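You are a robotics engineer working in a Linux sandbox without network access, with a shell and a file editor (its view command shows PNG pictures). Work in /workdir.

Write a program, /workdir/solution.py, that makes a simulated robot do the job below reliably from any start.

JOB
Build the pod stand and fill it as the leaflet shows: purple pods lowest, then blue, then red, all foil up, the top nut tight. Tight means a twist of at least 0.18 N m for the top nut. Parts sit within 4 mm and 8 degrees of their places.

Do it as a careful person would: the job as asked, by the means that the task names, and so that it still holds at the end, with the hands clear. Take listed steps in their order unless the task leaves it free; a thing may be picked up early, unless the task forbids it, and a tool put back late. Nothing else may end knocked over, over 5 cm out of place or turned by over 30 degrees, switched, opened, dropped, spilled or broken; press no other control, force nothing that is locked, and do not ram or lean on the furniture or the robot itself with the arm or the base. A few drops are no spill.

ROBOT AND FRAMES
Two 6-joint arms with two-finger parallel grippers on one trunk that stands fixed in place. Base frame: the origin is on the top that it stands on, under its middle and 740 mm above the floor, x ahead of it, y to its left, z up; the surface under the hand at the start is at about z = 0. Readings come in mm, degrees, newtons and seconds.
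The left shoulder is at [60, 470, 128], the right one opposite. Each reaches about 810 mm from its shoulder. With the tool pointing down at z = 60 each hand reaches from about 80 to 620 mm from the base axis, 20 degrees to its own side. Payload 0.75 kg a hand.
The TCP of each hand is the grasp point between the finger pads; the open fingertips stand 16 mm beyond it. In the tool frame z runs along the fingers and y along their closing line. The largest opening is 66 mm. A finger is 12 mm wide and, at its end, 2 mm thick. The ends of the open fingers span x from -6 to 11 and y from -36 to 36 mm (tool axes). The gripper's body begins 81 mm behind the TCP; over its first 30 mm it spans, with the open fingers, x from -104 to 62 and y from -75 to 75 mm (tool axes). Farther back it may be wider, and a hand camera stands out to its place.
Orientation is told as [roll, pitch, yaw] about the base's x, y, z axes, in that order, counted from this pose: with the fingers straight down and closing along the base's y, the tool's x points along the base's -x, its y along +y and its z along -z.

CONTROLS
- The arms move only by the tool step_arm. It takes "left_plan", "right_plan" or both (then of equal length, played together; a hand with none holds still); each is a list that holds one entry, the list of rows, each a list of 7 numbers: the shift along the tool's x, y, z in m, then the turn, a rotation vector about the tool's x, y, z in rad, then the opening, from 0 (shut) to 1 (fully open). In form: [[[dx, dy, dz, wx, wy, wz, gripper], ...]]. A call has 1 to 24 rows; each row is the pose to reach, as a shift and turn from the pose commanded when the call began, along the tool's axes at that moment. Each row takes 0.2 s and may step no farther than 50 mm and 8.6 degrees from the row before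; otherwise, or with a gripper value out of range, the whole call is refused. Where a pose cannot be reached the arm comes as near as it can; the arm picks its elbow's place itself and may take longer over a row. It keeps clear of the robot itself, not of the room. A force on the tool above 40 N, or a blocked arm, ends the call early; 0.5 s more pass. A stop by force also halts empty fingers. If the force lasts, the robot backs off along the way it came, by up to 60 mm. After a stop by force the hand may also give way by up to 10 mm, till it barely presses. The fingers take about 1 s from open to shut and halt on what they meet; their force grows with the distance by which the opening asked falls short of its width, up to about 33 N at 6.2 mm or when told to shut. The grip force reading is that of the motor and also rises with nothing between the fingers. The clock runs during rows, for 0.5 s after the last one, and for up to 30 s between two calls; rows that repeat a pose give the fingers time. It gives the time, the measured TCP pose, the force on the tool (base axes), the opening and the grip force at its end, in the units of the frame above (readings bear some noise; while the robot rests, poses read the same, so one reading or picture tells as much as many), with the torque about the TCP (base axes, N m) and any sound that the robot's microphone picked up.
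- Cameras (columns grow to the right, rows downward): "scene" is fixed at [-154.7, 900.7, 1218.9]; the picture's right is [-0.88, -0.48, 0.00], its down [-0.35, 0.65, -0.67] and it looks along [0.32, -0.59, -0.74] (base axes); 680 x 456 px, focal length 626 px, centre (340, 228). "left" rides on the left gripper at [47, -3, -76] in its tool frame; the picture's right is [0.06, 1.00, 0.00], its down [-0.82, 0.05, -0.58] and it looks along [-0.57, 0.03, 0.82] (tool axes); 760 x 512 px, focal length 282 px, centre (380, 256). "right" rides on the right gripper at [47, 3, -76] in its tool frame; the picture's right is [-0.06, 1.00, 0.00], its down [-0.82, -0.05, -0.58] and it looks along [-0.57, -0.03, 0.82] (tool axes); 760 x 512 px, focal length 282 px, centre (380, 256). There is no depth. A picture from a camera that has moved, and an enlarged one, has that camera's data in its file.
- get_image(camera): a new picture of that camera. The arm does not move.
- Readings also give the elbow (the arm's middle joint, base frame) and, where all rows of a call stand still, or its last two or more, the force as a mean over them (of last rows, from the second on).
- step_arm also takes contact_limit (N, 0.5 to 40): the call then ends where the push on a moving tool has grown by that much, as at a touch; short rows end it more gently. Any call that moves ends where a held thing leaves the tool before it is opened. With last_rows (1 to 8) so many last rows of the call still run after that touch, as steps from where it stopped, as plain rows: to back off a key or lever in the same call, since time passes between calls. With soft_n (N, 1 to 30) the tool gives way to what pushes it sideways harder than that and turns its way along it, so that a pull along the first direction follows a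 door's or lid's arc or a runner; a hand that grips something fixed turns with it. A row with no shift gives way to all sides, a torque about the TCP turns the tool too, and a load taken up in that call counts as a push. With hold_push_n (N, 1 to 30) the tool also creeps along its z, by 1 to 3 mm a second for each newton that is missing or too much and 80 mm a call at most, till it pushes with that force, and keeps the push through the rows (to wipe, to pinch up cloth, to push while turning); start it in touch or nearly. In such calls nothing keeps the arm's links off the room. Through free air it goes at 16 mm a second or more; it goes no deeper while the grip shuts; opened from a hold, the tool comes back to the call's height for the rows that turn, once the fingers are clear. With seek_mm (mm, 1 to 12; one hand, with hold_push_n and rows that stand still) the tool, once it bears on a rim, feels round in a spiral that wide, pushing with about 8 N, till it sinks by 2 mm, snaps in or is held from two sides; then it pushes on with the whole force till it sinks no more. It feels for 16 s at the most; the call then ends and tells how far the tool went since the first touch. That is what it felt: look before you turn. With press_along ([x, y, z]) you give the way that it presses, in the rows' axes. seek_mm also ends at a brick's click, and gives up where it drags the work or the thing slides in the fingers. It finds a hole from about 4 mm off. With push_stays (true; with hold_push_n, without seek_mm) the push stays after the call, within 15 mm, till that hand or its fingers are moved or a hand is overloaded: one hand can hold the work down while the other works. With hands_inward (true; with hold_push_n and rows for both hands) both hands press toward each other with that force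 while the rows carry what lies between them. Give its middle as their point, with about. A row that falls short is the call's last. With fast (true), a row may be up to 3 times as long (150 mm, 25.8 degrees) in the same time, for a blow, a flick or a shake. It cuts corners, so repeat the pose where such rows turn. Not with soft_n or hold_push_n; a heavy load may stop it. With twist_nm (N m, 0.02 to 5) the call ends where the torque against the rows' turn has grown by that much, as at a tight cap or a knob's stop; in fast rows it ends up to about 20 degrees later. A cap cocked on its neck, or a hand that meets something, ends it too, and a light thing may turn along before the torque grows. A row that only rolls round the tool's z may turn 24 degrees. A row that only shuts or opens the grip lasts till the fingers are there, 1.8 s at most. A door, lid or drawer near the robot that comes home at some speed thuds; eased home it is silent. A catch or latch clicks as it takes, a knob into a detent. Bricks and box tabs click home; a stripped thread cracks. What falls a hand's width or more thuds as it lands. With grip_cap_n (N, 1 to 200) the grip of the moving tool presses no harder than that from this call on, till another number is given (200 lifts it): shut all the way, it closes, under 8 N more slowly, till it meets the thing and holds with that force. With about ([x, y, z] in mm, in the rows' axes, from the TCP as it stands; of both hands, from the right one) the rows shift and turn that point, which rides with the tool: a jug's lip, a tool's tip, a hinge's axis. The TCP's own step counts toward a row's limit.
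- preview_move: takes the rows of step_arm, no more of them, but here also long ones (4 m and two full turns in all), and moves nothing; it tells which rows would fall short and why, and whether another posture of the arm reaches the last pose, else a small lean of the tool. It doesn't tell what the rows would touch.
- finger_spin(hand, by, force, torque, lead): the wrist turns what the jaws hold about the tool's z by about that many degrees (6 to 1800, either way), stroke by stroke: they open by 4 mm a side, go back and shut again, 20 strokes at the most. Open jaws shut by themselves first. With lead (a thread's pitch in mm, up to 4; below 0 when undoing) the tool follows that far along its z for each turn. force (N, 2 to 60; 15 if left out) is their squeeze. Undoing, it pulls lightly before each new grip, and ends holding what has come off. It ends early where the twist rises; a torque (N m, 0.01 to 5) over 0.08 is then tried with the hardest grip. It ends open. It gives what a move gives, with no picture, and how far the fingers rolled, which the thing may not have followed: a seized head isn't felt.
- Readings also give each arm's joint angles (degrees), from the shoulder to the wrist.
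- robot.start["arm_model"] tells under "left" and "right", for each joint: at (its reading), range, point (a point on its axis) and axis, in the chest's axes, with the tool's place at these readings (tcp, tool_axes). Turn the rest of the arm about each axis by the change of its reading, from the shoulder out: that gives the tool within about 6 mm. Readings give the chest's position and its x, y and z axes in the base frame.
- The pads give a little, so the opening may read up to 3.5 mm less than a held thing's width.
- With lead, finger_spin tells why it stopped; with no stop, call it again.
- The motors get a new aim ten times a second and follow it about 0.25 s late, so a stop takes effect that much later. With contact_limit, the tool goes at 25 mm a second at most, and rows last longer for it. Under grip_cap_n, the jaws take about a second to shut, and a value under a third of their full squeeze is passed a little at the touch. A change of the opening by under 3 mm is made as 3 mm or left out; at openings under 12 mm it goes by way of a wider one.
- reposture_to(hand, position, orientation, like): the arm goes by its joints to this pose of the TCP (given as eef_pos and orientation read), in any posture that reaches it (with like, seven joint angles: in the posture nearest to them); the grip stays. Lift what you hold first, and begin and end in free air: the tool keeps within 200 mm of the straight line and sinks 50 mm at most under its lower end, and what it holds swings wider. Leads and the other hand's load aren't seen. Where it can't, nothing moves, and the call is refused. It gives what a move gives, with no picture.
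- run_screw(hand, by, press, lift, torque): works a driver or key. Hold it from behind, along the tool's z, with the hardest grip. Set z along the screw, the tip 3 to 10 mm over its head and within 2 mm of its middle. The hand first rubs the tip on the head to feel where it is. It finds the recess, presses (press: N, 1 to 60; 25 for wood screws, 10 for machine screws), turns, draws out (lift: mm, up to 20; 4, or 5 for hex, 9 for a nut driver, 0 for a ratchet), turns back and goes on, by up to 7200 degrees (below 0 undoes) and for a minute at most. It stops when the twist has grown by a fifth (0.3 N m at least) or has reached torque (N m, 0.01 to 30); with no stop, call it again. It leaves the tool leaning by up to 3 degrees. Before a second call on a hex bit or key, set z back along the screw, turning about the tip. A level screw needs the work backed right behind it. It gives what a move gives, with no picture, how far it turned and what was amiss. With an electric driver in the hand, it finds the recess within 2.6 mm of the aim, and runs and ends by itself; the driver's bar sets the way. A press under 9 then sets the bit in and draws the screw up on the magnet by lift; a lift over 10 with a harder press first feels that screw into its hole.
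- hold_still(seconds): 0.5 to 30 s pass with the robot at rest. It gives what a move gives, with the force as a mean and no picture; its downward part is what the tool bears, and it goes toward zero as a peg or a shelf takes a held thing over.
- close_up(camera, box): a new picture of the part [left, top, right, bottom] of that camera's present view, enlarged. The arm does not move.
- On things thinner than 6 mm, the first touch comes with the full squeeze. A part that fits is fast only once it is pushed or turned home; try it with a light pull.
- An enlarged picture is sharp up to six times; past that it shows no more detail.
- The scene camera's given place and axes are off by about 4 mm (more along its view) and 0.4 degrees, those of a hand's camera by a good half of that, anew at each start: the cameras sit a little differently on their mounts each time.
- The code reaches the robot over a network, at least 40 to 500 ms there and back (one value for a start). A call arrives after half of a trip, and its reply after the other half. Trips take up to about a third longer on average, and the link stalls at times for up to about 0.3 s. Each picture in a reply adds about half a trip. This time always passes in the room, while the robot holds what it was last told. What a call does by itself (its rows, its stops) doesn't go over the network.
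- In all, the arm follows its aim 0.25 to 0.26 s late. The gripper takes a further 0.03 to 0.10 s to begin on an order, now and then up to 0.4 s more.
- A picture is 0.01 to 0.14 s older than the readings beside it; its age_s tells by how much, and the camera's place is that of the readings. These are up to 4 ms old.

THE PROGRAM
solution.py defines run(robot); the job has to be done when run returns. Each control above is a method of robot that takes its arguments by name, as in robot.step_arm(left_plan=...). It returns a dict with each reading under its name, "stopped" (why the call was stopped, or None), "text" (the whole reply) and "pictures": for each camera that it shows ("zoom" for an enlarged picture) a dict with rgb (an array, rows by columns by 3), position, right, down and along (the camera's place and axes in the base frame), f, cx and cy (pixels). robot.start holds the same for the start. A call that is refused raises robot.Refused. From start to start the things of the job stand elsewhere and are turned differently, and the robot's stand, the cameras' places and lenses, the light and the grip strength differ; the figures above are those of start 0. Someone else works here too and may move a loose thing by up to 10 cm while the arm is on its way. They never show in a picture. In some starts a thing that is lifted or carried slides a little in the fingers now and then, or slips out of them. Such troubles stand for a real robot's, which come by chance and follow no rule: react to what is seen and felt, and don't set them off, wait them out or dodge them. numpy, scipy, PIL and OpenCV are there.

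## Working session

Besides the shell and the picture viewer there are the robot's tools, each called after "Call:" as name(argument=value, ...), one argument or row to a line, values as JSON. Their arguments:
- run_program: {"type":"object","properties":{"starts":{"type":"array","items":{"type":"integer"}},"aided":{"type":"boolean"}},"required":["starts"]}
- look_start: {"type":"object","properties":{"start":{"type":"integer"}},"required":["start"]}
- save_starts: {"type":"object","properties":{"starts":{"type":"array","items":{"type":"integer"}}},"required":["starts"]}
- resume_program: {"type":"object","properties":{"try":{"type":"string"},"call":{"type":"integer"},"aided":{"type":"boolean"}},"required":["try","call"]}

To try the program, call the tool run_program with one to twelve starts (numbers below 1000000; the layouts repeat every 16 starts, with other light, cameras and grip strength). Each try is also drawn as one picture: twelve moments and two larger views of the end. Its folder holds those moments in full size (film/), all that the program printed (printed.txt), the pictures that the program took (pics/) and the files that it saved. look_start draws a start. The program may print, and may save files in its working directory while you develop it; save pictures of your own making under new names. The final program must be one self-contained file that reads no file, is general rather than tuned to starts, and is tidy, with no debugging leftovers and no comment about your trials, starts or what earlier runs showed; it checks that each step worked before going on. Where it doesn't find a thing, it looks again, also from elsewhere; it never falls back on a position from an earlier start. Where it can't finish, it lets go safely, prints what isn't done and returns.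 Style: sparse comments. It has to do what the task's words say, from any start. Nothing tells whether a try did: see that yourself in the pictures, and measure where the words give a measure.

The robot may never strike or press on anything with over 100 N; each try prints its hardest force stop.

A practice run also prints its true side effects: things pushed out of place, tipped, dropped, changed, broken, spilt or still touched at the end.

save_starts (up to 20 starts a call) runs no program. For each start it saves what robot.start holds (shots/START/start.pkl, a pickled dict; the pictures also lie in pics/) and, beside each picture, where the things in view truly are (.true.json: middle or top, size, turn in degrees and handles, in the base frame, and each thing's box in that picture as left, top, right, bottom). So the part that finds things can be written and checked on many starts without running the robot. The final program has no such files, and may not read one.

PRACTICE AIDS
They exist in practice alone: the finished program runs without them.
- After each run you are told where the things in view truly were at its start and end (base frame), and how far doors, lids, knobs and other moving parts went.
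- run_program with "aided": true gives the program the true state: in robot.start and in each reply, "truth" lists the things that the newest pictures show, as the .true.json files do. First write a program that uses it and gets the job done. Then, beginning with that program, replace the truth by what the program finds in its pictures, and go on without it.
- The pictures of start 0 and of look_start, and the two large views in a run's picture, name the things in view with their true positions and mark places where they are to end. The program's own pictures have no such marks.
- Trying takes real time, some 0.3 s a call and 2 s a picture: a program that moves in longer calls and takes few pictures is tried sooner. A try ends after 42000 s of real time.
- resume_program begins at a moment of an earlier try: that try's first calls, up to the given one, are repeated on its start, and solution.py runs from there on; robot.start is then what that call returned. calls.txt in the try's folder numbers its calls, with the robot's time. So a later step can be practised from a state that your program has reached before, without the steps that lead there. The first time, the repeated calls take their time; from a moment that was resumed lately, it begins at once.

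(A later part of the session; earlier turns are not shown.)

View /tmp/a.png

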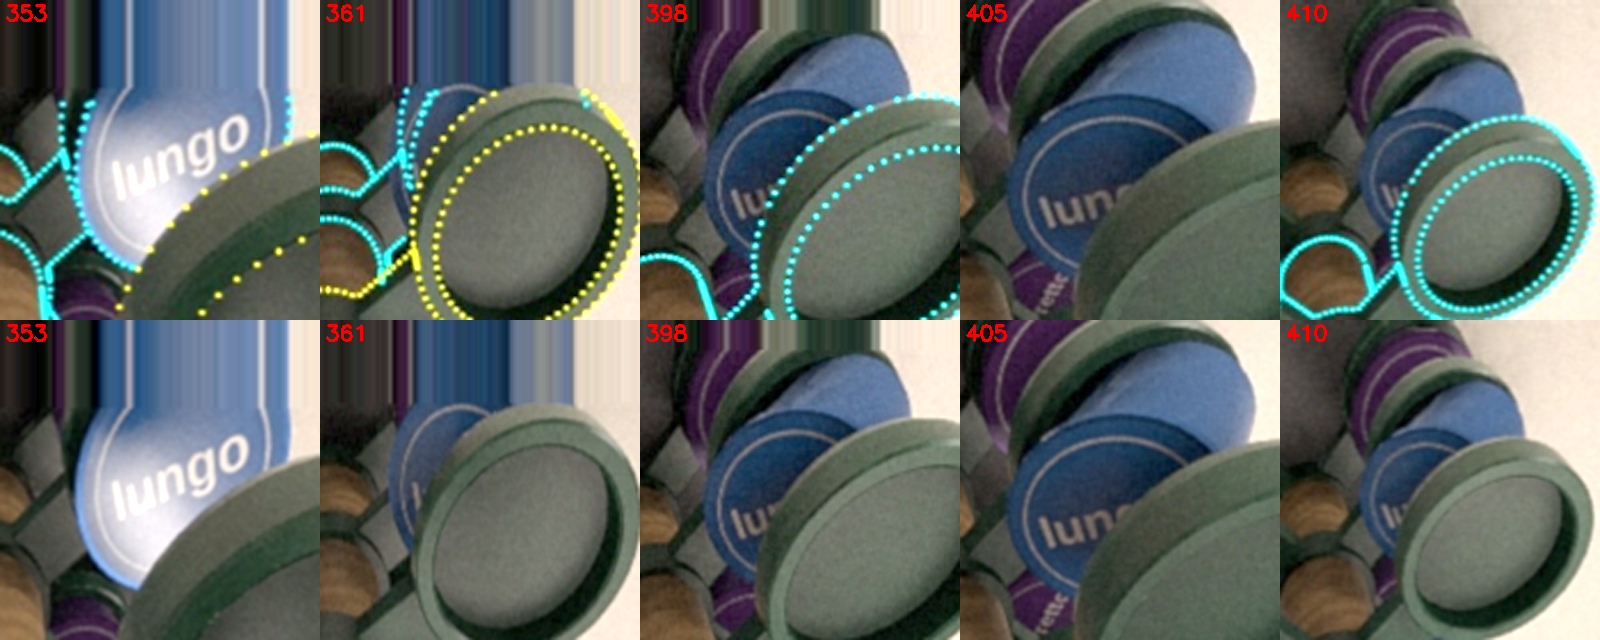

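```bash
cd /workdir; ls; ls -d */038* 2>/dev/null; wc -l src/*.py
```

```text
__pycache__
bak
dev
pics
runs
shots
solution.py
src
start0
runs/038_start17
runs/038_start19
runs/038_start22
runs/038_start23
runs/038_start25
runs/038_start26
runs/038_start27
runs/038_start28
  326 src/10_geom.py
  281 src/20_vision.py
  212 src/30_arm.py
  318 src/40_world.py
  216 src/50_plan.py
  194 src/60_watch.py
  200 src/70_handle.py
  176 src/80_job.py
 1923 total
```

```bash
cd /workdir; cat src/10_geom.py src/20_vision.py
```

```text
"""Builds the pod stand and fills it, guided by the two hand cameras.

Lengths are in mm, angles in rad, poses are 4x4 matrices in the base frame.
"""
from functools import lru_cache

import cv2
import numpy as np
from scipy.ndimage import gaussian_filter1d
from scipy.spatial import ConvexHull
from scipy.spatial.distance import cdist
from scipy.spatial.transform import Rotation

DEG = np.pi / 180
QUARTER = np.pi / 2
UP = np.array([0.0, 0.0, 1.0])
TOOL_DOWN = np.diag([-1.0, 1.0, -1.0])


class Trouble(Exception):
    """A step did not work."""


# ---------------------------------------------------------------- geometry

def unit(v):
    return v / np.maximum(np.linalg.norm(v, axis=-1, keepdims=True), 1e-12)


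def ry(a):
    c, s = np.cos(a), np.sin(a)
    return np.array([[c, 0, s], [0, 1, 0], [-s, 0, c]])


def rz(a):
    c, s = np.cos(a), np.sin(a)
    return np.array([[c, -s, 0], [s, c, 0], [0, 0, 1]])


def turn(vector):
    return cv2.Rodrigues(np.array(vector, float))[0]


def turn_of(R):
    return Rotation.from_matrix(R).as_rotvec()


def pose(p=(0, 0, 0), R=None):
    T = np.eye(4)
    T[:3, 3] = p
    if R is not None:
        T[:3, :3] = R
    return T


def inverse(T):
    return pose(-T[:3, :3].T @ T[:3, 3], T[:3, :3].T)


def carry(T, points):
    return np.asarray(points, float) @ T[:3, :3].T + T[:3, 3]


def nudged(T, shift=(0, 0, 0), spin=(0, 0, 0)):
    return pose(T[:3, 3] + shift, turn(spin) @ T[:3, :3])


def raised(T, dz):
    return pose(T[:3, 3] + dz * UP, T[:3, :3])


def difference(T, reference):
    return np.r_[T[:3, 3] - reference[:3, 3], turn_of(T[:3, :3] @ reference[:3, :3].T)]


def apart(A, B):
    return float(np.hypot(*(A[:2, 3] - B[:2, 3])))


def wrap(a, period=2 * np.pi):
    return (a + period / 2) % period - period / 2


def yaw_of(T):
    return np.arctan2(T[1, 0] - T[0, 1], T[0, 0] + T[1, 1])


def lean_of(T):
    return np.arccos(np.clip(T[2, 2], -1, 1))


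def lie_of(T):
    """The direction in which a thing's axis leans."""
    return np.arctan2(T[1, 2], T[0, 2])


def turned(T, yaw):
    return nudged(T, spin=yaw * UP)


def standing(x, y, z=0.0, yaw=0.0):
    return pose((x, y, z), rz(yaw))


def hand_pose(p, heading, tilt):
    """Fingers close level and point down, leaning by tilt towards the heading."""
    return pose(p, rz(heading) @ ry(-tilt) @ TOOL_DOWN)


def spread(shift, spin, axes=None):
    """Covariance of a pose from its standard deviations along and about three axes."""
    B = np.kron(np.eye(2), np.eye(3) if axes is None else axes)
    return B @ np.diag(np.r_[np.ones(3) * shift, np.ones(3) * spin] ** 2) @ B.T


# ---------------------------------------------------------------- shapes

class Shape:
    """The edges that a thing shows and the convex solids that hide what is behind it."""

    def __init__(self):
        self.solids, self.corners, self.cones, self.edges = [], [], [], []
        self.table = None
        self.middle, self.radius = np.zeros(3), 0.0

    def hull(self, points):
        points = np.array(points, float)
        planes = np.unique(ConvexHull(points).equations.round(4), axis=0)
        middle = points.mean(0)
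        radius = np.linalg.norm(points - middle, axis=1).max()
        self.solids.append((planes[:, :3], -planes[:, 3] - 0.06, middle, radius))
        self.corners.append(points)
        corners = np.vstack(self.corners)
        self.middle = (corners.min(0) + corners.max(0)) / 2
        self.radius = np.linalg.norm(corners - self.middle, axis=1).max()
        return self

    def _edge(self, points, tangents, face_a, face_b, length, crease, colour):
        n = len(points)
        vectors = [np.broadcast_to(v, (n, 3)) for v in (points, tangents, face_a, face_b)]
        self.edges.append(np.column_stack(vectors + [np.full(n, v) for v in (length, crease, colour)]))

    def _line(self, a, b, face_a, face_b, crease, colour):
        length = np.linalg.norm(b - a)
        n = max(2, int(length / 1.5))
        points = a + (np.arange(1, n + 1) / (n + 1))[:, None] * (b - a)
        self._edge(points, unit(b - a), face_a, face_b, length / n, crease, colour)

    def lathe(self, profile, colour, at=(0, 0), creases=(), skip=()):
        """A round body; the profile (radius, z) runs from the foot up the outside and inwards."""
        profile = np.array(profile, float)
        origin = np.array([at[0], at[1], 0.0])
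        along = unit(np.diff(profile, axis=0))
        normals = np.c_[along[:, 1], -along[:, 0]]
        for i in range(1, len(profile) - 1):
            r, z = profile[i]
            if i not in skip and (along[i - 1] @ normals[i] > 0 or i in creases):
                n = int(24 + 2 * r)
                out = ring(1, 0, n)
                a, b = (k[0] * out + k[1] * UP for k in normals[i - 1:i + 1])
                self._edge(origin + ring(r, z, n), np.cross(UP, out), a, b, 2 * np.pi * r / n, i in creases, colour)
        for (r0, z0), (r1, z1) in zip(profile, profile[1:]):
            if z1 > z0 + (r1 < r0):
                self.hull(origin + np.vstack([ring(r0, z0, 24), ring(r1, z1, 24)]))
            if z1 > z0 + 3.5:
                self.cones.append((origin, r0, z0, r1, z1, colour))
        return self

    def block(self, levels, colour, at=(0, 0), yaw=0.0, creases=()):
        """A four-sided body; levels are (half length, half width, z) from the foot up."""
        T = standing(at[0], at[1], 0, yaw)
        rims = [carry(T, [(a, -b, z), (a, b, z), (-a, b, z), (-a, -b, z)]) for a, b, z in levels]
        sides = [unit(np.cross(np.roll(A, -1, 0) - A, B - A)) for A, B in zip(rims, rims[1:])]
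        faces = [np.tile(-UP, (4, 1))] + sides + [np.tile(UP, (4, 1))]
        for k in range(4):
            self._line(rims[0][k], rims[1][k], sides[0][k], sides[0][k - 1], False, colour)
            for i, rim in enumerate(rims):
                self._line(rim[k - 1], rim[k], faces[i][k - 1], faces[i + 1][k - 1], i in creases, colour)
        return self.hull(np.vstack(rims))

    def square_hole(self, half, z, face):
        for k in range(4):
            a, b = carry(standing(0, 0, z, k * QUARTER), [(half, -half, 0), (half, half, 0)])
            self._line(a, b, face, face, True, PLAIN)
        return self

    def outline(self, eye):
        """Rows of (point, tangent, outward direction, length, colour) that can be seen from eye."""
        if self.table is None:
            self.table = np.vstack(self.edges)
        t = self.table
        front_a, front_b = (((eye - t[:, :3]) * t[:, k:k + 3]).sum(1) > 0 for k in (6, 9))
        rim = front_a != front_b
        rows = np.column_stack([t[:, :6], t[:, 6:9] + t[:, 9:12], t[:, 12], np.where(rim, t[:, 14], PLAIN)])
        rows = [rows[rim | (front_a & (t[:, 13] > 0))]]
        for origin, r0, z0, r1, z1, colour in self.cones:
            v = eye - origin
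            k = (r0 + (r1 - r0) * (v[2] - z0) / (z1 - z0)) / max(np.hypot(v[0], v[1]), 1e-6)
            n = int((z1 - z0) / 1.5)
            for side in (-1, 1) if abs(k) < 1 else ():
                out = rz(np.arctan2(v[1], v[0]) + side * np.arccos(k))[:, 0]
                a, b = origin + r0 * out + z0 * UP, origin + r1 * out + z1 * UP
                points = a + (np.arange(1, n + 1) / (n + 1))[:, None] * (b - a)
                rows.append(np.column_stack([points, np.tile(np.r_[unit(b - a), out, 1.5, colour], (n, 1))]))
        rows = np.vstack(rows)
        rays = unit(rows[:, :3] - eye)
        aside = unit(np.cross(rays, rows[:, 3:6]))
        beyond = rows[:, :3] + aside * np.sign((aside * rows[:, 6:9]).sum(1))[:, None] * 2 + 100 * rays
        hidden, backed = self.hides(eye, np.vstack([rows[:, :3], beyond])).reshape(2, -1)
        rows[backed, 10] = PLAIN
        return rows[~hidden]

    def hides(self, eye, points):
        hidden = np.zeros(len(points), bool)
        rays = points - eye
        directions = unit(rays)
        for normals, offsets, middle, radius in self.solids:
            w = middle - eye
            near = np.flatnonzero((w @ w - (directions @ w) ** 2 < radius ** 2) & ~hidden)
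            if len(near):
                rate = rays[near] @ normals.T
                t = (offsets - normals @ eye) / np.where(np.abs(rate) < 1e-9, 1e-9, rate)
                hidden[near] = np.where(rate < 0, t, 0).max(1) < np.where(rate >= 0, t, 1).min(1)
        return hidden


class Assembly:
    """Several things that are fitted to a picture as one."""

    def __init__(self, members):
        self.shape, self.members = self, members
        middles = np.array([carry(T, shape.middle) for shape, T in members])
        self.middle = middles.mean(0)
        self.radius = (np.linalg.norm(middles - self.middle, axis=1) + [shape.radius for shape, _ in members]).max()

    def outline(self, eye):
        parts = []
        for shape, T in self.members:
            rows = shape.outline(carry(inverse(T), eye))
            turned = [rows[:, k:k + 3] @ T[:3, :3].T for k in (3, 6)]
            parts.append(np.column_stack([carry(T, rows[:, :3]), *turned, rows[:, 9:]]))
        rows = np.vstack(parts)
        for shape, T in self.members:
            rows = rows[~shape.hides(carry(inverse(T), eye), carry(inverse(T), rows[:, :3]))]
        return rows


def ring(radius, z, n):
    a = (np.arange(n) + 0.5) * 2 * np.pi / n
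    return np.c_[radius * np.cos(a), radius * np.sin(a), np.full(n, float(z))]


PLAIN, PURPLE, BLUE, RED, GREEN, WOOD, BRASS, DARK = range(8)
CUPS = [48 * rz(k * QUARTER)[:, 0] for k in range(4)]


def with_peg(shape, z):
    return shape.block([(7, 7, z), (7, 7, z + 28.5), (5.6, 5.6, z + 30)], PLAIN, creases=(1, 2))


def pod_shape(colour):
    return Shape().lathe([(0, 0), (14.45, 0), (17.5, 26.7), (19, 26.7), (19, 27.4), (0, 27.4)], colour)


def tier_shape():
    shape = Shape().lathe([(0, 0), (16, 0), (16, 14), (0, 14)], GREEN).square_hole(7.2, 14, UP)
    cup = [(0, 0.3), (19, 0.3), (19.9, 2.6), (19.9, 13.3), (19, 14.1), (17, 14.1), (16.35, 13.3), (16.35, 4)]
    for k, at in enumerate(CUPS):
        shape.lathe(cup, GREEN, at, creases=(6,))
        shape.block([(8, 7, 0.7), (8, 7, 8.3)], GREEN, at * 22 / 48, k * QUARTER)
    return shape


def post_body():
    return Shape().lathe([(0, 0), (14, 0), (14, 44), (0, 44)], WOOD).square_hole(7.3, 0, -UP)


def top_post_shape():
    shape = post_body().lathe([(0, 44), (4.8, 44), (4.8, 59), (0, 59)], BRASS)
    return shape.lathe([(0, 59), (3.8, 59), (3.8, 72.3), (3.1, 73), (0, 73)], PLAIN)


class Kind:
    def __init__(self, name, colour, count, shape, drums, sections, square=False):
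        self.name, self.colour, self.count, self.shape, self.square = name, colour, count, shape, square
        self.drums = np.array(drums, float)  # upright cylinders (x, y, radius, top) that enclose it
        self.sections = [(z, [(0, 0, r)] if r else self.drums[:, :3]) for z, r in sections]
        self.height = self.drums[:, 3].max()
        self.radius = (np.hypot(self.drums[:, 0], self.drums[:, 1]) + self.drums[:, 2]).max()
        self.core = self.drums[0, 3] / 2 * UP
        self.steady = (33 if colour in (PURPLE, BLUE, RED) else 15) * DEG  # let go at less lean, it rocks upright
        # the shares of its outline that a true fit bears out at least, and that a false fit does not reach
        self.fair, self.convincing = (0.45, 0.6) if colour == BRASS or len(drums) > 2 else (0.6, 0.88)

    def resting(self, R, point):
        """The pose with this turn in which the thing's core is above a point and its lowest part level with it."""
        lowest = (np.vstack(self.shape.corners) @ R[2]).min()
        return pose(np.r_[(point - R @ self.core)[:2], point[2] - lowest], R)


PODS = [Kind(name + " pod", colour, 4, pod_shape(colour), [(0, 0, 19, 27)], [(2, 14), (27, 19)])
        for name, colour in (("purple", PURPLE), ("blue", BLUE), ("red", RED))]
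BASE = Kind("base", DARK, 1, with_peg(Shape().lathe([(0, 0), (68, 0), (68, 13), (65, 16), (0, 16)], DARK), 16),
            [(0, 0, 68, 16), (0, 0, 10, 46)], [(10, 68)], True)
TIER = Kind("tier", GREEN, 3, tier_shape(), [(0, 0, 16, 14)] + [(c[0], c[1], 20, 14) for c in CUPS], [(8, None)], True)
POST = Kind("post", WOOD, 2, with_peg(post_body(), 44), [(0, 0, 14, 44), (0, 0, 10, 74)], [(2, 14), (34, 14)], True)
TOP_POST = Kind("top post", WOOD, 1, top_post_shape(), [(0, 0, 14, 44), (0, 0, 5, 73)], [(2, 14), (34, 14)])
LID = Kind("lid", GREEN, 1, Shape().lathe([(0, 0), (68, 0), (68, 3.5), (16, 3.5), (16, 16.5), (5.5, 17), (5.5, 0)],
                                          GREEN, creases=(5,)), [(0, 0, 68, 3), (0, 0, 16, 17)], [(2, 68)])
NUT = Kind("nut", BRASS, 1, Shape().lathe([(0, 0), (9, 0), (9, 12.4), (13.9, 12.4), (13.9, 22.7), (9.8, 25.7), (0, 25.7)],
                                          BRASS), [(0, 0, 14, 26)], [(2, 9), (18, 14)])
SOCKET = Kind("socket", WOOD, 0, Shape().lathe([(0, 0), (14, 0), (14, 3)], WOOD).square_hole(7.3, 0, -UP),
              [(0, 0, 14, 3)], [], True)
KINDS = [BASE, TIER, LID, POST, TOP_POST, NUT] + PODS


def finger_shape(width):
    """Both fingers and their carriages in the tool frame, a little oversize."""
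    blade = [(x * a, y, z) for x in (-1, 1) for a, y, z in
             ((8, 0, 17.5), (8, 4, 17.5), (16, 25, -25), (19, 0, -58), (19, 37, -58))]
    carriage = [(x, y, z) for x in (-30, 30) for y in (0, 50) for z in (-50, -81)]
    shape = Shape()
    for side in (-1, 1):
        for points in (blade, carriage):
            shape.hull((np.array(points) + (0, width / 2 + 0.5, 0)) * (1, side, 1))
    return shape


# ---------------------------------------------------------------- vision

# hue, its tolerance, least saturation and least chroma, once the table has been made white
PAINTS = {PURPLE: (272, 24, 0.10, 0.07), BLUE: (216, 22, 0.12, 0.10), RED: (0, 14, 0.16, 0.13),
          GREEN: (148, 35, 0.11, 0.03), WOOD: (29, 11, 0.24, 0.07), BRASS: (44, 9, 0.40, 0.12)}
EDGE_MIX = np.array([[0.33, 0.34, 0.33], [1.0, -1.0, 0.0], [-0.45, -0.45, 0.9]], np.float32).T
TABLE = (30, 660, -570, 600)


def table_colour(rgb):
    pixels = rgb[::4, ::4].reshape(-1, 3).astype(np.float32)
    light = pixels.sum(1)
    pale = pixels.min(1) > 0.55 * pixels.max(1)
    chosen = pale & (light >= np.percentile(light, 60))
    return np.median(pixels[chosen] if chosen.any() else pixels, 0)


class Fit:
    """Where a thing was seen: good is the share of its visible outline that the picture bears out."""

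    def __init__(self, kind, T, eye, cov=None, good=0.0, seen=0.0, size=0.0):
        self.kind, self.T, self.eye, self.cov = kind, T, eye, cov
        self.good, self.seen, self.size = good, seen, size


class View:
    """One picture with the pose of its camera and the fingers that stand before it."""

    def __init__(self, picture, white):
        self.f, self.centre = picture["f"], np.array([picture["cx"], picture["cy"]])
        axes = np.array([picture[k] for k in ("right", "down", "along")]).T
        self.T = self.told = pose(picture["position"], Rotation.from_matrix(axes).as_matrix())
        self.rgb = picture["rgb"]
        self.white = white
        self.size = np.array(self.rgb.shape[1::-1])
        self.arm = self.q = None
        self.fingers, self.fits = [], []

    @lru_cache(maxsize=10)
    def layer(self, key):
        if key == "edges":
            return (self.rgb / self.white).astype(np.float32) @ EDGE_MIX
        if key == "hsv":
            smooth = cv2.GaussianBlur((self.rgb / self.white).astype(np.float32), (0, 0), 1.0)
            return cv2.cvtColor(smooth, cv2.COLOR_RGB2HSV)
        h, s, v = np.moveaxis(self.layer("hsv"), 2, 0)
        if key == DARK:
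            return ((v < 0.56) & (s * v < 0.09)).astype(np.float32)
        hue, tolerance, saturation, chroma = PAINTS[key]
        return ((np.abs(wrap(h - hue, 360)) < tolerance) & (s > saturation) & (s * v > chroma)).astype(np.float32)

    def project(self, points):
        q = carry(inverse(self.T), points)
        return self.f * q[..., :2] / np.maximum(q[..., 2:], 1.0) + self.centre, q[..., 2]

    def on_level(self, uv, z):
        ray = self.T[:3, :3] @ np.r_[(uv - self.centre) / self.f, 1]
        return self.T[:3, 3] + ray * (z - self.T[2, 3]) / min(ray[2], -1e-3)

    def shows(self, points, others=()):
        uv, depth = self.project(points)
        shown = (depth > 15) & (uv > 4).all(1) & (uv < self.size - 4).all(1)
        for shape, T in self.fingers + list(others):
            back = inverse(T)
            shown[shown] = ~shape.hides(carry(back, self.T[:3, 3]), carry(back, points[shown]))
        return shown

    def edges_near(self, uv, normal, colours, reach, coarse):
        """Along each normal: offset and strength of the best edge, and how well its colour agrees."""
        step, blur = max(0.5, reach / 16), max(1.0, reach / 7)
        n = int((reach + 3 * blur + 2) / step)
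        offsets = np.arange(-n, n + 1) * step
        line = uv[:, None] + offsets[:, None] * normal[:, None]
        beside = 1.2 * blur * normal[:, None, ::-1] * (1, -1)
        profile = sum(sample(self.layer("edges"), line + k * beside) for k in (-1, 0, 1)) / 3
        slope = np.linalg.norm(gaussian_filter1d(profile, blur / step, axis=1, order=1), axis=2) * blur / step
        light = gaussian_filter1d(profile[..., 0], 2 * blur / step, axis=1)
        strength = slope / (0.25 + light)
        agreement = np.full(slope.shape, 0.5, np.float32)
        gap = int(round(2.2 * blur / step))
        for colour in set(colours) - {PLAIN}:
            rows = colours == colour
            paint = gaussian_filter1d(sample(self.layer(colour), line[rows]), blur / step, axis=1)
            inside, outside = np.roll(paint, gap, 1), np.roll(paint, -gap, 1)
            agreement[rows] = inside * (1 - 0.6 * outside)
            if coarse and colour != DARK:
                strength[rows] += 0.5 * np.maximum(-np.gradient(paint, axis=1), 0) * blur / step
        slope = strength if coarse else slope
        peak = (slope >= np.roll(slope, 1, 1)) & (slope > np.roll(slope, -1, 1)) & (np.abs(offsets) <= reach)
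        score = peak * np.sqrt(strength) * (0.12 + agreement) ** (1 + coarse) * np.exp(-0.8 * (offsets / reach) ** 2)
        k, i = np.arange(len(uv)), score.argmax(1).clip(1, 2 * n - 1)
        a, b, c = slope[k, i - 1], slope[k, i], slope[k, i + 1]
        offset = offsets[i] + step * np.clip(0.5 * (a - c) / np.minimum(a - 2 * b + c, -1e-9), -1, 1)
        return offset, np.where(peak[k, i], strength[k, i], 0), agreement[k, i]

    def in_front(self, kind, T, others):
        eye = self.T[:3, 3]
        ray = carry(T, kind.shape.middle) - eye
        width = np.arcsin(min(1, 1.3 * kind.shape.radius / np.linalg.norm(ray)))
        for shape, S in others:
            other = carry(S, shape.middle) - eye
            if np.arccos(np.clip(unit(ray) @ unit(other), -1, 1)) < width + np.arcsin(
                    min(1, shape.radius / np.linalg.norm(other))):
                yield shape, S

    def fit(self, kind, guess, prior, within, others=(), start=None):
        """Lays the outline of a thing onto the picture's edges, searching within so many mm of the guess."""
        others = list(self.in_front(kind, guess, others))
        eye, stiffness, T = self.T[:3, 3], np.linalg.inv(prior), guess if start is None else start
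        scale = self.f / np.linalg.norm(carry(T, kind.shape.middle) - eye)
        finest = max(1.6, 0.6 * scale)
        reach = max(within * scale, finest)
        for _ in range(20):
            coarse = reach > 1.6 * finest
            rows = kind.shape.outline(carry(inverse(T), eye))
            points = carry(T, rows[:, :3])
            shown = self.shows(points, others)
            if shown.sum() < 10:
                return Fit(kind, T, self.T)
            seen = rows[shown, 9].sum() / rows[:, 9].sum()
            rows, points = rows[shown], points[shown]
            uv, depth = self.project(points)
            tangent, outward = (self.project(points + 0.01 * rows[:, k:k + 3] @ T[:3, :3].T)[0] - uv for k in (3, 6))
            normal = unit(tangent)[:, ::-1] * (1, -1)
            normal[(normal * outward).sum(1) < 0] *= -1
            pixels = np.linalg.norm(tangent, axis=1) * 100 * rows[:, 9]
            offset, strength, agreement = self.edges_near(uv, normal, rows[:, 10].astype(int), reach, coarse)
            weight = np.minimum(pixels / 3, 1.5) * np.minimum(strength / 0.08, 1) ** 2
            weight *= (0.05 + agreement ** 2 if coarse else np.minimum(0.2 + 2 * agreement, 1)) / max(0.5, reach / 3) ** 2
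            weight *= np.where(points[:, 2] < 2.5, 0.4, 1)
            push = np.c_[normal, -(normal * (uv - self.centre)).sum(1) / self.f] @ self.T[:3, :3].T
            push *= (self.f / depth)[:, None]
            J = np.c_[push, np.cross(points - T[:3, 3], push)]
            pull, change = stiffness @ difference(T, guess), np.zeros(6)
            for width in (1.0, 0.8, 0.6) if coarse else (1.0, 0.6, 0.4):
                w = weight / (1 + ((offset - J @ change) / (width * reach)) ** 2) ** 2
                H = J.T @ (J * w[:, None]) + stiffness
                change = np.linalg.solve(H, J.T @ (w * offset) - pull)
            T = nudged(T, change[:3], change[3:])
            if np.percentile(np.abs(J @ change), 90) < (0.2 if reach > finest else 0.1) * reach:
                if reach == finest:
                    break
                reach = max(0.62 * reach, finest)
        borne_out = (np.abs(offset - J @ change) < 0.6 * finest) & (strength > 0.015) & (agreement > 0.2)
        return Fit(kind, T, self.T, np.linalg.inv(H), pixels[borne_out].sum() / pixels.sum(), seen, pixels.sum())

    def fit_well(self, kind, guess, prior, within, others=(), tries=7):
        """The best of several fits that begin at different likely poses."""
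        changes = np.random.default_rng(0).normal(size=(tries, 6)) @ np.linalg.cholesky(prior).T
        fits = [self.fit(kind, guess, prior, within, others, nudged(guess, d[:3], d[3:]))
                for d in changes * np.r_[0, [0.7] * (tries - 1)][:, None]]
        return max(fits, key=lambda fit: fit.good - 0.004 * squared(difference(fit.T, guess), prior))

    def fit_near_or_far(self, kind, guess, near, far, within, others=()):
        """A fit under the narrow prior or, if that is not convincing, a clearly better one under the wide prior."""
        fit = self.fit_well(kind, guess, near, within, others)
        if fit.good < kind.convincing:
            wide = self.fit_well(kind, guess, far, within + 1, others, 25)
            if wide.good > fit.good + 0.1 and wide.seen > 0.7 * fit.seen:
                return wide
        return fit

    def fit_any_yaw(self, kind, guess, prior, within, others=()):
        fits = [self.fit(kind, turned(guess, yaw), prior, within, others)
                for yaw in np.arange(0, 90, 18) * DEG]
        return max(fits, key=lambda fit: fit.good)

    def shows_bare(self, kind, T, others):
        """Whether the picture shows nothing of a thing where it ought to."""
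        middles = kind.drums * (1, 1, 0, 0.3)
        points = carry(T, np.vstack([ring(0.7 * r, z, 8) + (x, y, 0) for (x, y, _, z), r in zip(middles, kind.drums[:, 2])]))
        shown = self.shows(points, others)
        uv, depth = self.project(points[shown])
        if shown.mean() < 0.7 or depth.max() > 480:
            return False
        return sample(self.layer(kind.colour), uv[None]).mean() < 0.12 and np.median(sample(self.layer("hsv"), uv[None])[..., 2]) > 0.4

    def uncovered(self, others):
        """Mask of the pixels that neither the fingers nor the given things cover."""
        mask = np.ones(self.rgb.shape[:2], np.float32)
        for shape, T in self.fingers + list(others):
            for corners in shape.corners:
                uv, depth = self.project(carry(T, corners))
                if (depth > 3).sum() > 2:
                    cv2.fillConvexPoly(mask, cv2.convexHull(uv[depth > 3].clip(-2e4, 2e4).astype(np.int32)), 0)
        return mask

    def footprints(self, kind, mask):
        """Poses on the table at which the cross-sections of a standing thing show its colour."""
        step = 3
        x, y = np.meshgrid(np.arange(TABLE[0] - 60, TABLE[1] + 60, step), np.arange(TABLE[2] - 30, TABLE[3] + 60, step),
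                           indexing="ij")
        u, v = np.mgrid[-84:85:step, -84:85:step] if kind.radius > 30 else np.mgrid[-33:34:step, -33:34:step]
        yaws = np.arange(0, 90, 7.5) * DEG if kind is TIER else [0.0]
        scores = np.zeros((len(yaws),) + x.shape)
        for z, discs in kind.sections:
            uv, depth = self.project(np.dstack([x, y, np.full(x.shape, z)]))
            shown = sample(mask, uv, cv2.BORDER_CONSTANT) * (depth > 30) * (depth < 480)
            paint = sample(self.layer(kind.colour), uv) * shown
            for score, yaw in zip(scores, yaws):
                distance = np.min([np.hypot(u - c[0], v - c[1]) - r
                                   for *at, r in discs for c in [rz(yaw)[:2, :2] @ at]], 0)
                for weight, zone in ((1, distance < 0), (-1 if kind.radius > 30 else -0.3, np.abs(distance - 9) < 5)):
                    kernel = (zone / zone.sum()).astype(np.float32)
                    painted, visible = (cv2.filter2D(a.astype(np.float32), -1, kernel) for a in (paint, shown))
                    score += weight * painted / np.maximum(visible, 0.6) / len(kind.sections)
        best, which = scores.max(0) * on_table(x, y), scores.argmax(0)
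        for _ in range(kind.count + 3):
            i = np.unravel_index(best.argmax(), best.shape)
            if best[i] < 0.42:
                break
            yield standing(x[i], y[i], 0, yaws[which[i]])
            best[np.hypot(x - x[i], y - y[i]) < max(1.2 * kind.radius, 26)] = 0

    def find(self, slack, others=()):
        """All the things that stand on the table; slack is the doubt about its height in mm."""
        prior = spread((15, 15, slack), (0.3 * DEG * slack, 0.3 * DEG * slack, 10 * DEG))
        mask, fits = self.uncovered(others), []
        for kind in KINDS:
            for guess in self.footprints(kind, mask):
                fit = self.fit(kind, guess, prior, 7, others)
                if kind in (BASE, POST) and fit.good > 0.4:
                    fit = self.fit_any_yaw(kind, fit.T, prior, 2.5, others)
                if fit.good > 0.68 and fit.seen > 0.55 and fit.size > 45:
                    fits.append(fit)
        kept = []
        for fit in sorted(fits, key=lambda fit: -fit.good):
            if all(apart(fit.T, other.T) > 24 for other in kept):
                kept.append(fit)
        return kept

    def patches(self, colour, others):
        """Middles and areas of the patches of a colour that the given things do not account for."""
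        paint = self.layer(colour) * cv2.erode(self.uncovered(others), np.ones((5, 5)))
        for step, size in ((cv2.MORPH_OPEN, 3), (cv2.MORPH_CLOSE, 7)):
            paint = cv2.morphologyEx(paint, step, np.ones((size, size)))
        _, _, stats, middles = cv2.connectedComponentsWithStats(paint.astype(np.uint8))
        return sorted(zip(middles[1:], stats[1:, cv2.CC_STAT_AREA]), key=lambda patch: -patch[1])[:8]

    def find_fallen(self, kind, known, stand):
        """The best fit of a thing in any posture, on the table or on the stand, or None."""
        flat = kind.radius > 30
        area = (kind.drums[:, 2] ** 2).sum() * np.pi if flat else 2 * kind.drums[0, 2] * kind.drums[0, 3]
        levels = [0.0] + sorted({round(thing.T[2, 3] + top) for thing in stand for top in thing.kind.drums[:, 3]})
        fits = []
        for middle, pixels in self.patches(kind.colour, outlines(t for t in known if t.kind.colour == kind.colour)):
            for z in levels:
                point = self.on_level(middle, z + (7 if flat else 15))
                depth = self.project(point)[1]
                if not (40 < depth < 430 and 0.25 < pixels * (depth / self.f) ** 2 / area < 3.5):
                    continue
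                if not (np.hypot(*(point - stand[0].T[:3, 3])[:2]) < 80 if z else on_table(*point[:2])):
                    continue
                leans = ((0, 20) if z else (0, 180)) if flat else (0, 35, 85, 180) if z else (0, 85, 180)
                prior = spread((10, 10, 8 if z else 2), np.array([12, 12, 20] if z else [7, 7, 20]) * DEG)
                for lean in leans:
                    for lie in range(0, 360, 30) if lean % 180 else range(0, 90, 18) if kind.square else [0]:
                        guess = kind.resting(rz(lie * DEG) @ ry(lean * DEG), np.r_[point[:2], z])
                        fits.append(self.fit(kind, guess, prior, 8, outlines(known)))
        fits = [fit for fit in fits if fit.good > kind.fair + 0.08 and fit.seen > 0.4 and fit.size > 90]
        return max(fits, key=lambda fit: fit.good + 0.1 * fit.seen, default=None)


def outlines(things):
    return [(thing.kind.shape, thing.T) for thing in things]


def squared(d, cov):
    return d @ np.linalg.solve(cov, d)


def sample(image, uv, border=cv2.BORDER_REPLICATE):
    x, y = (np.ascontiguousarray(uv[..., k] - 0.5, np.float32) for k in (0, 1))
    return cv2.remap(image, x, y, cv2.INTER_LINEAR, borderMode=border)


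def on_table(x, y):
    x0, x1, y0, y1 = TABLE
    return (x0 < x) & (x < x1) & (y0 < y) & (y < y1) & ((x < 580) | (y > -90)) & (np.hypot(x - 60, abs(y) - 470) > 100)
```

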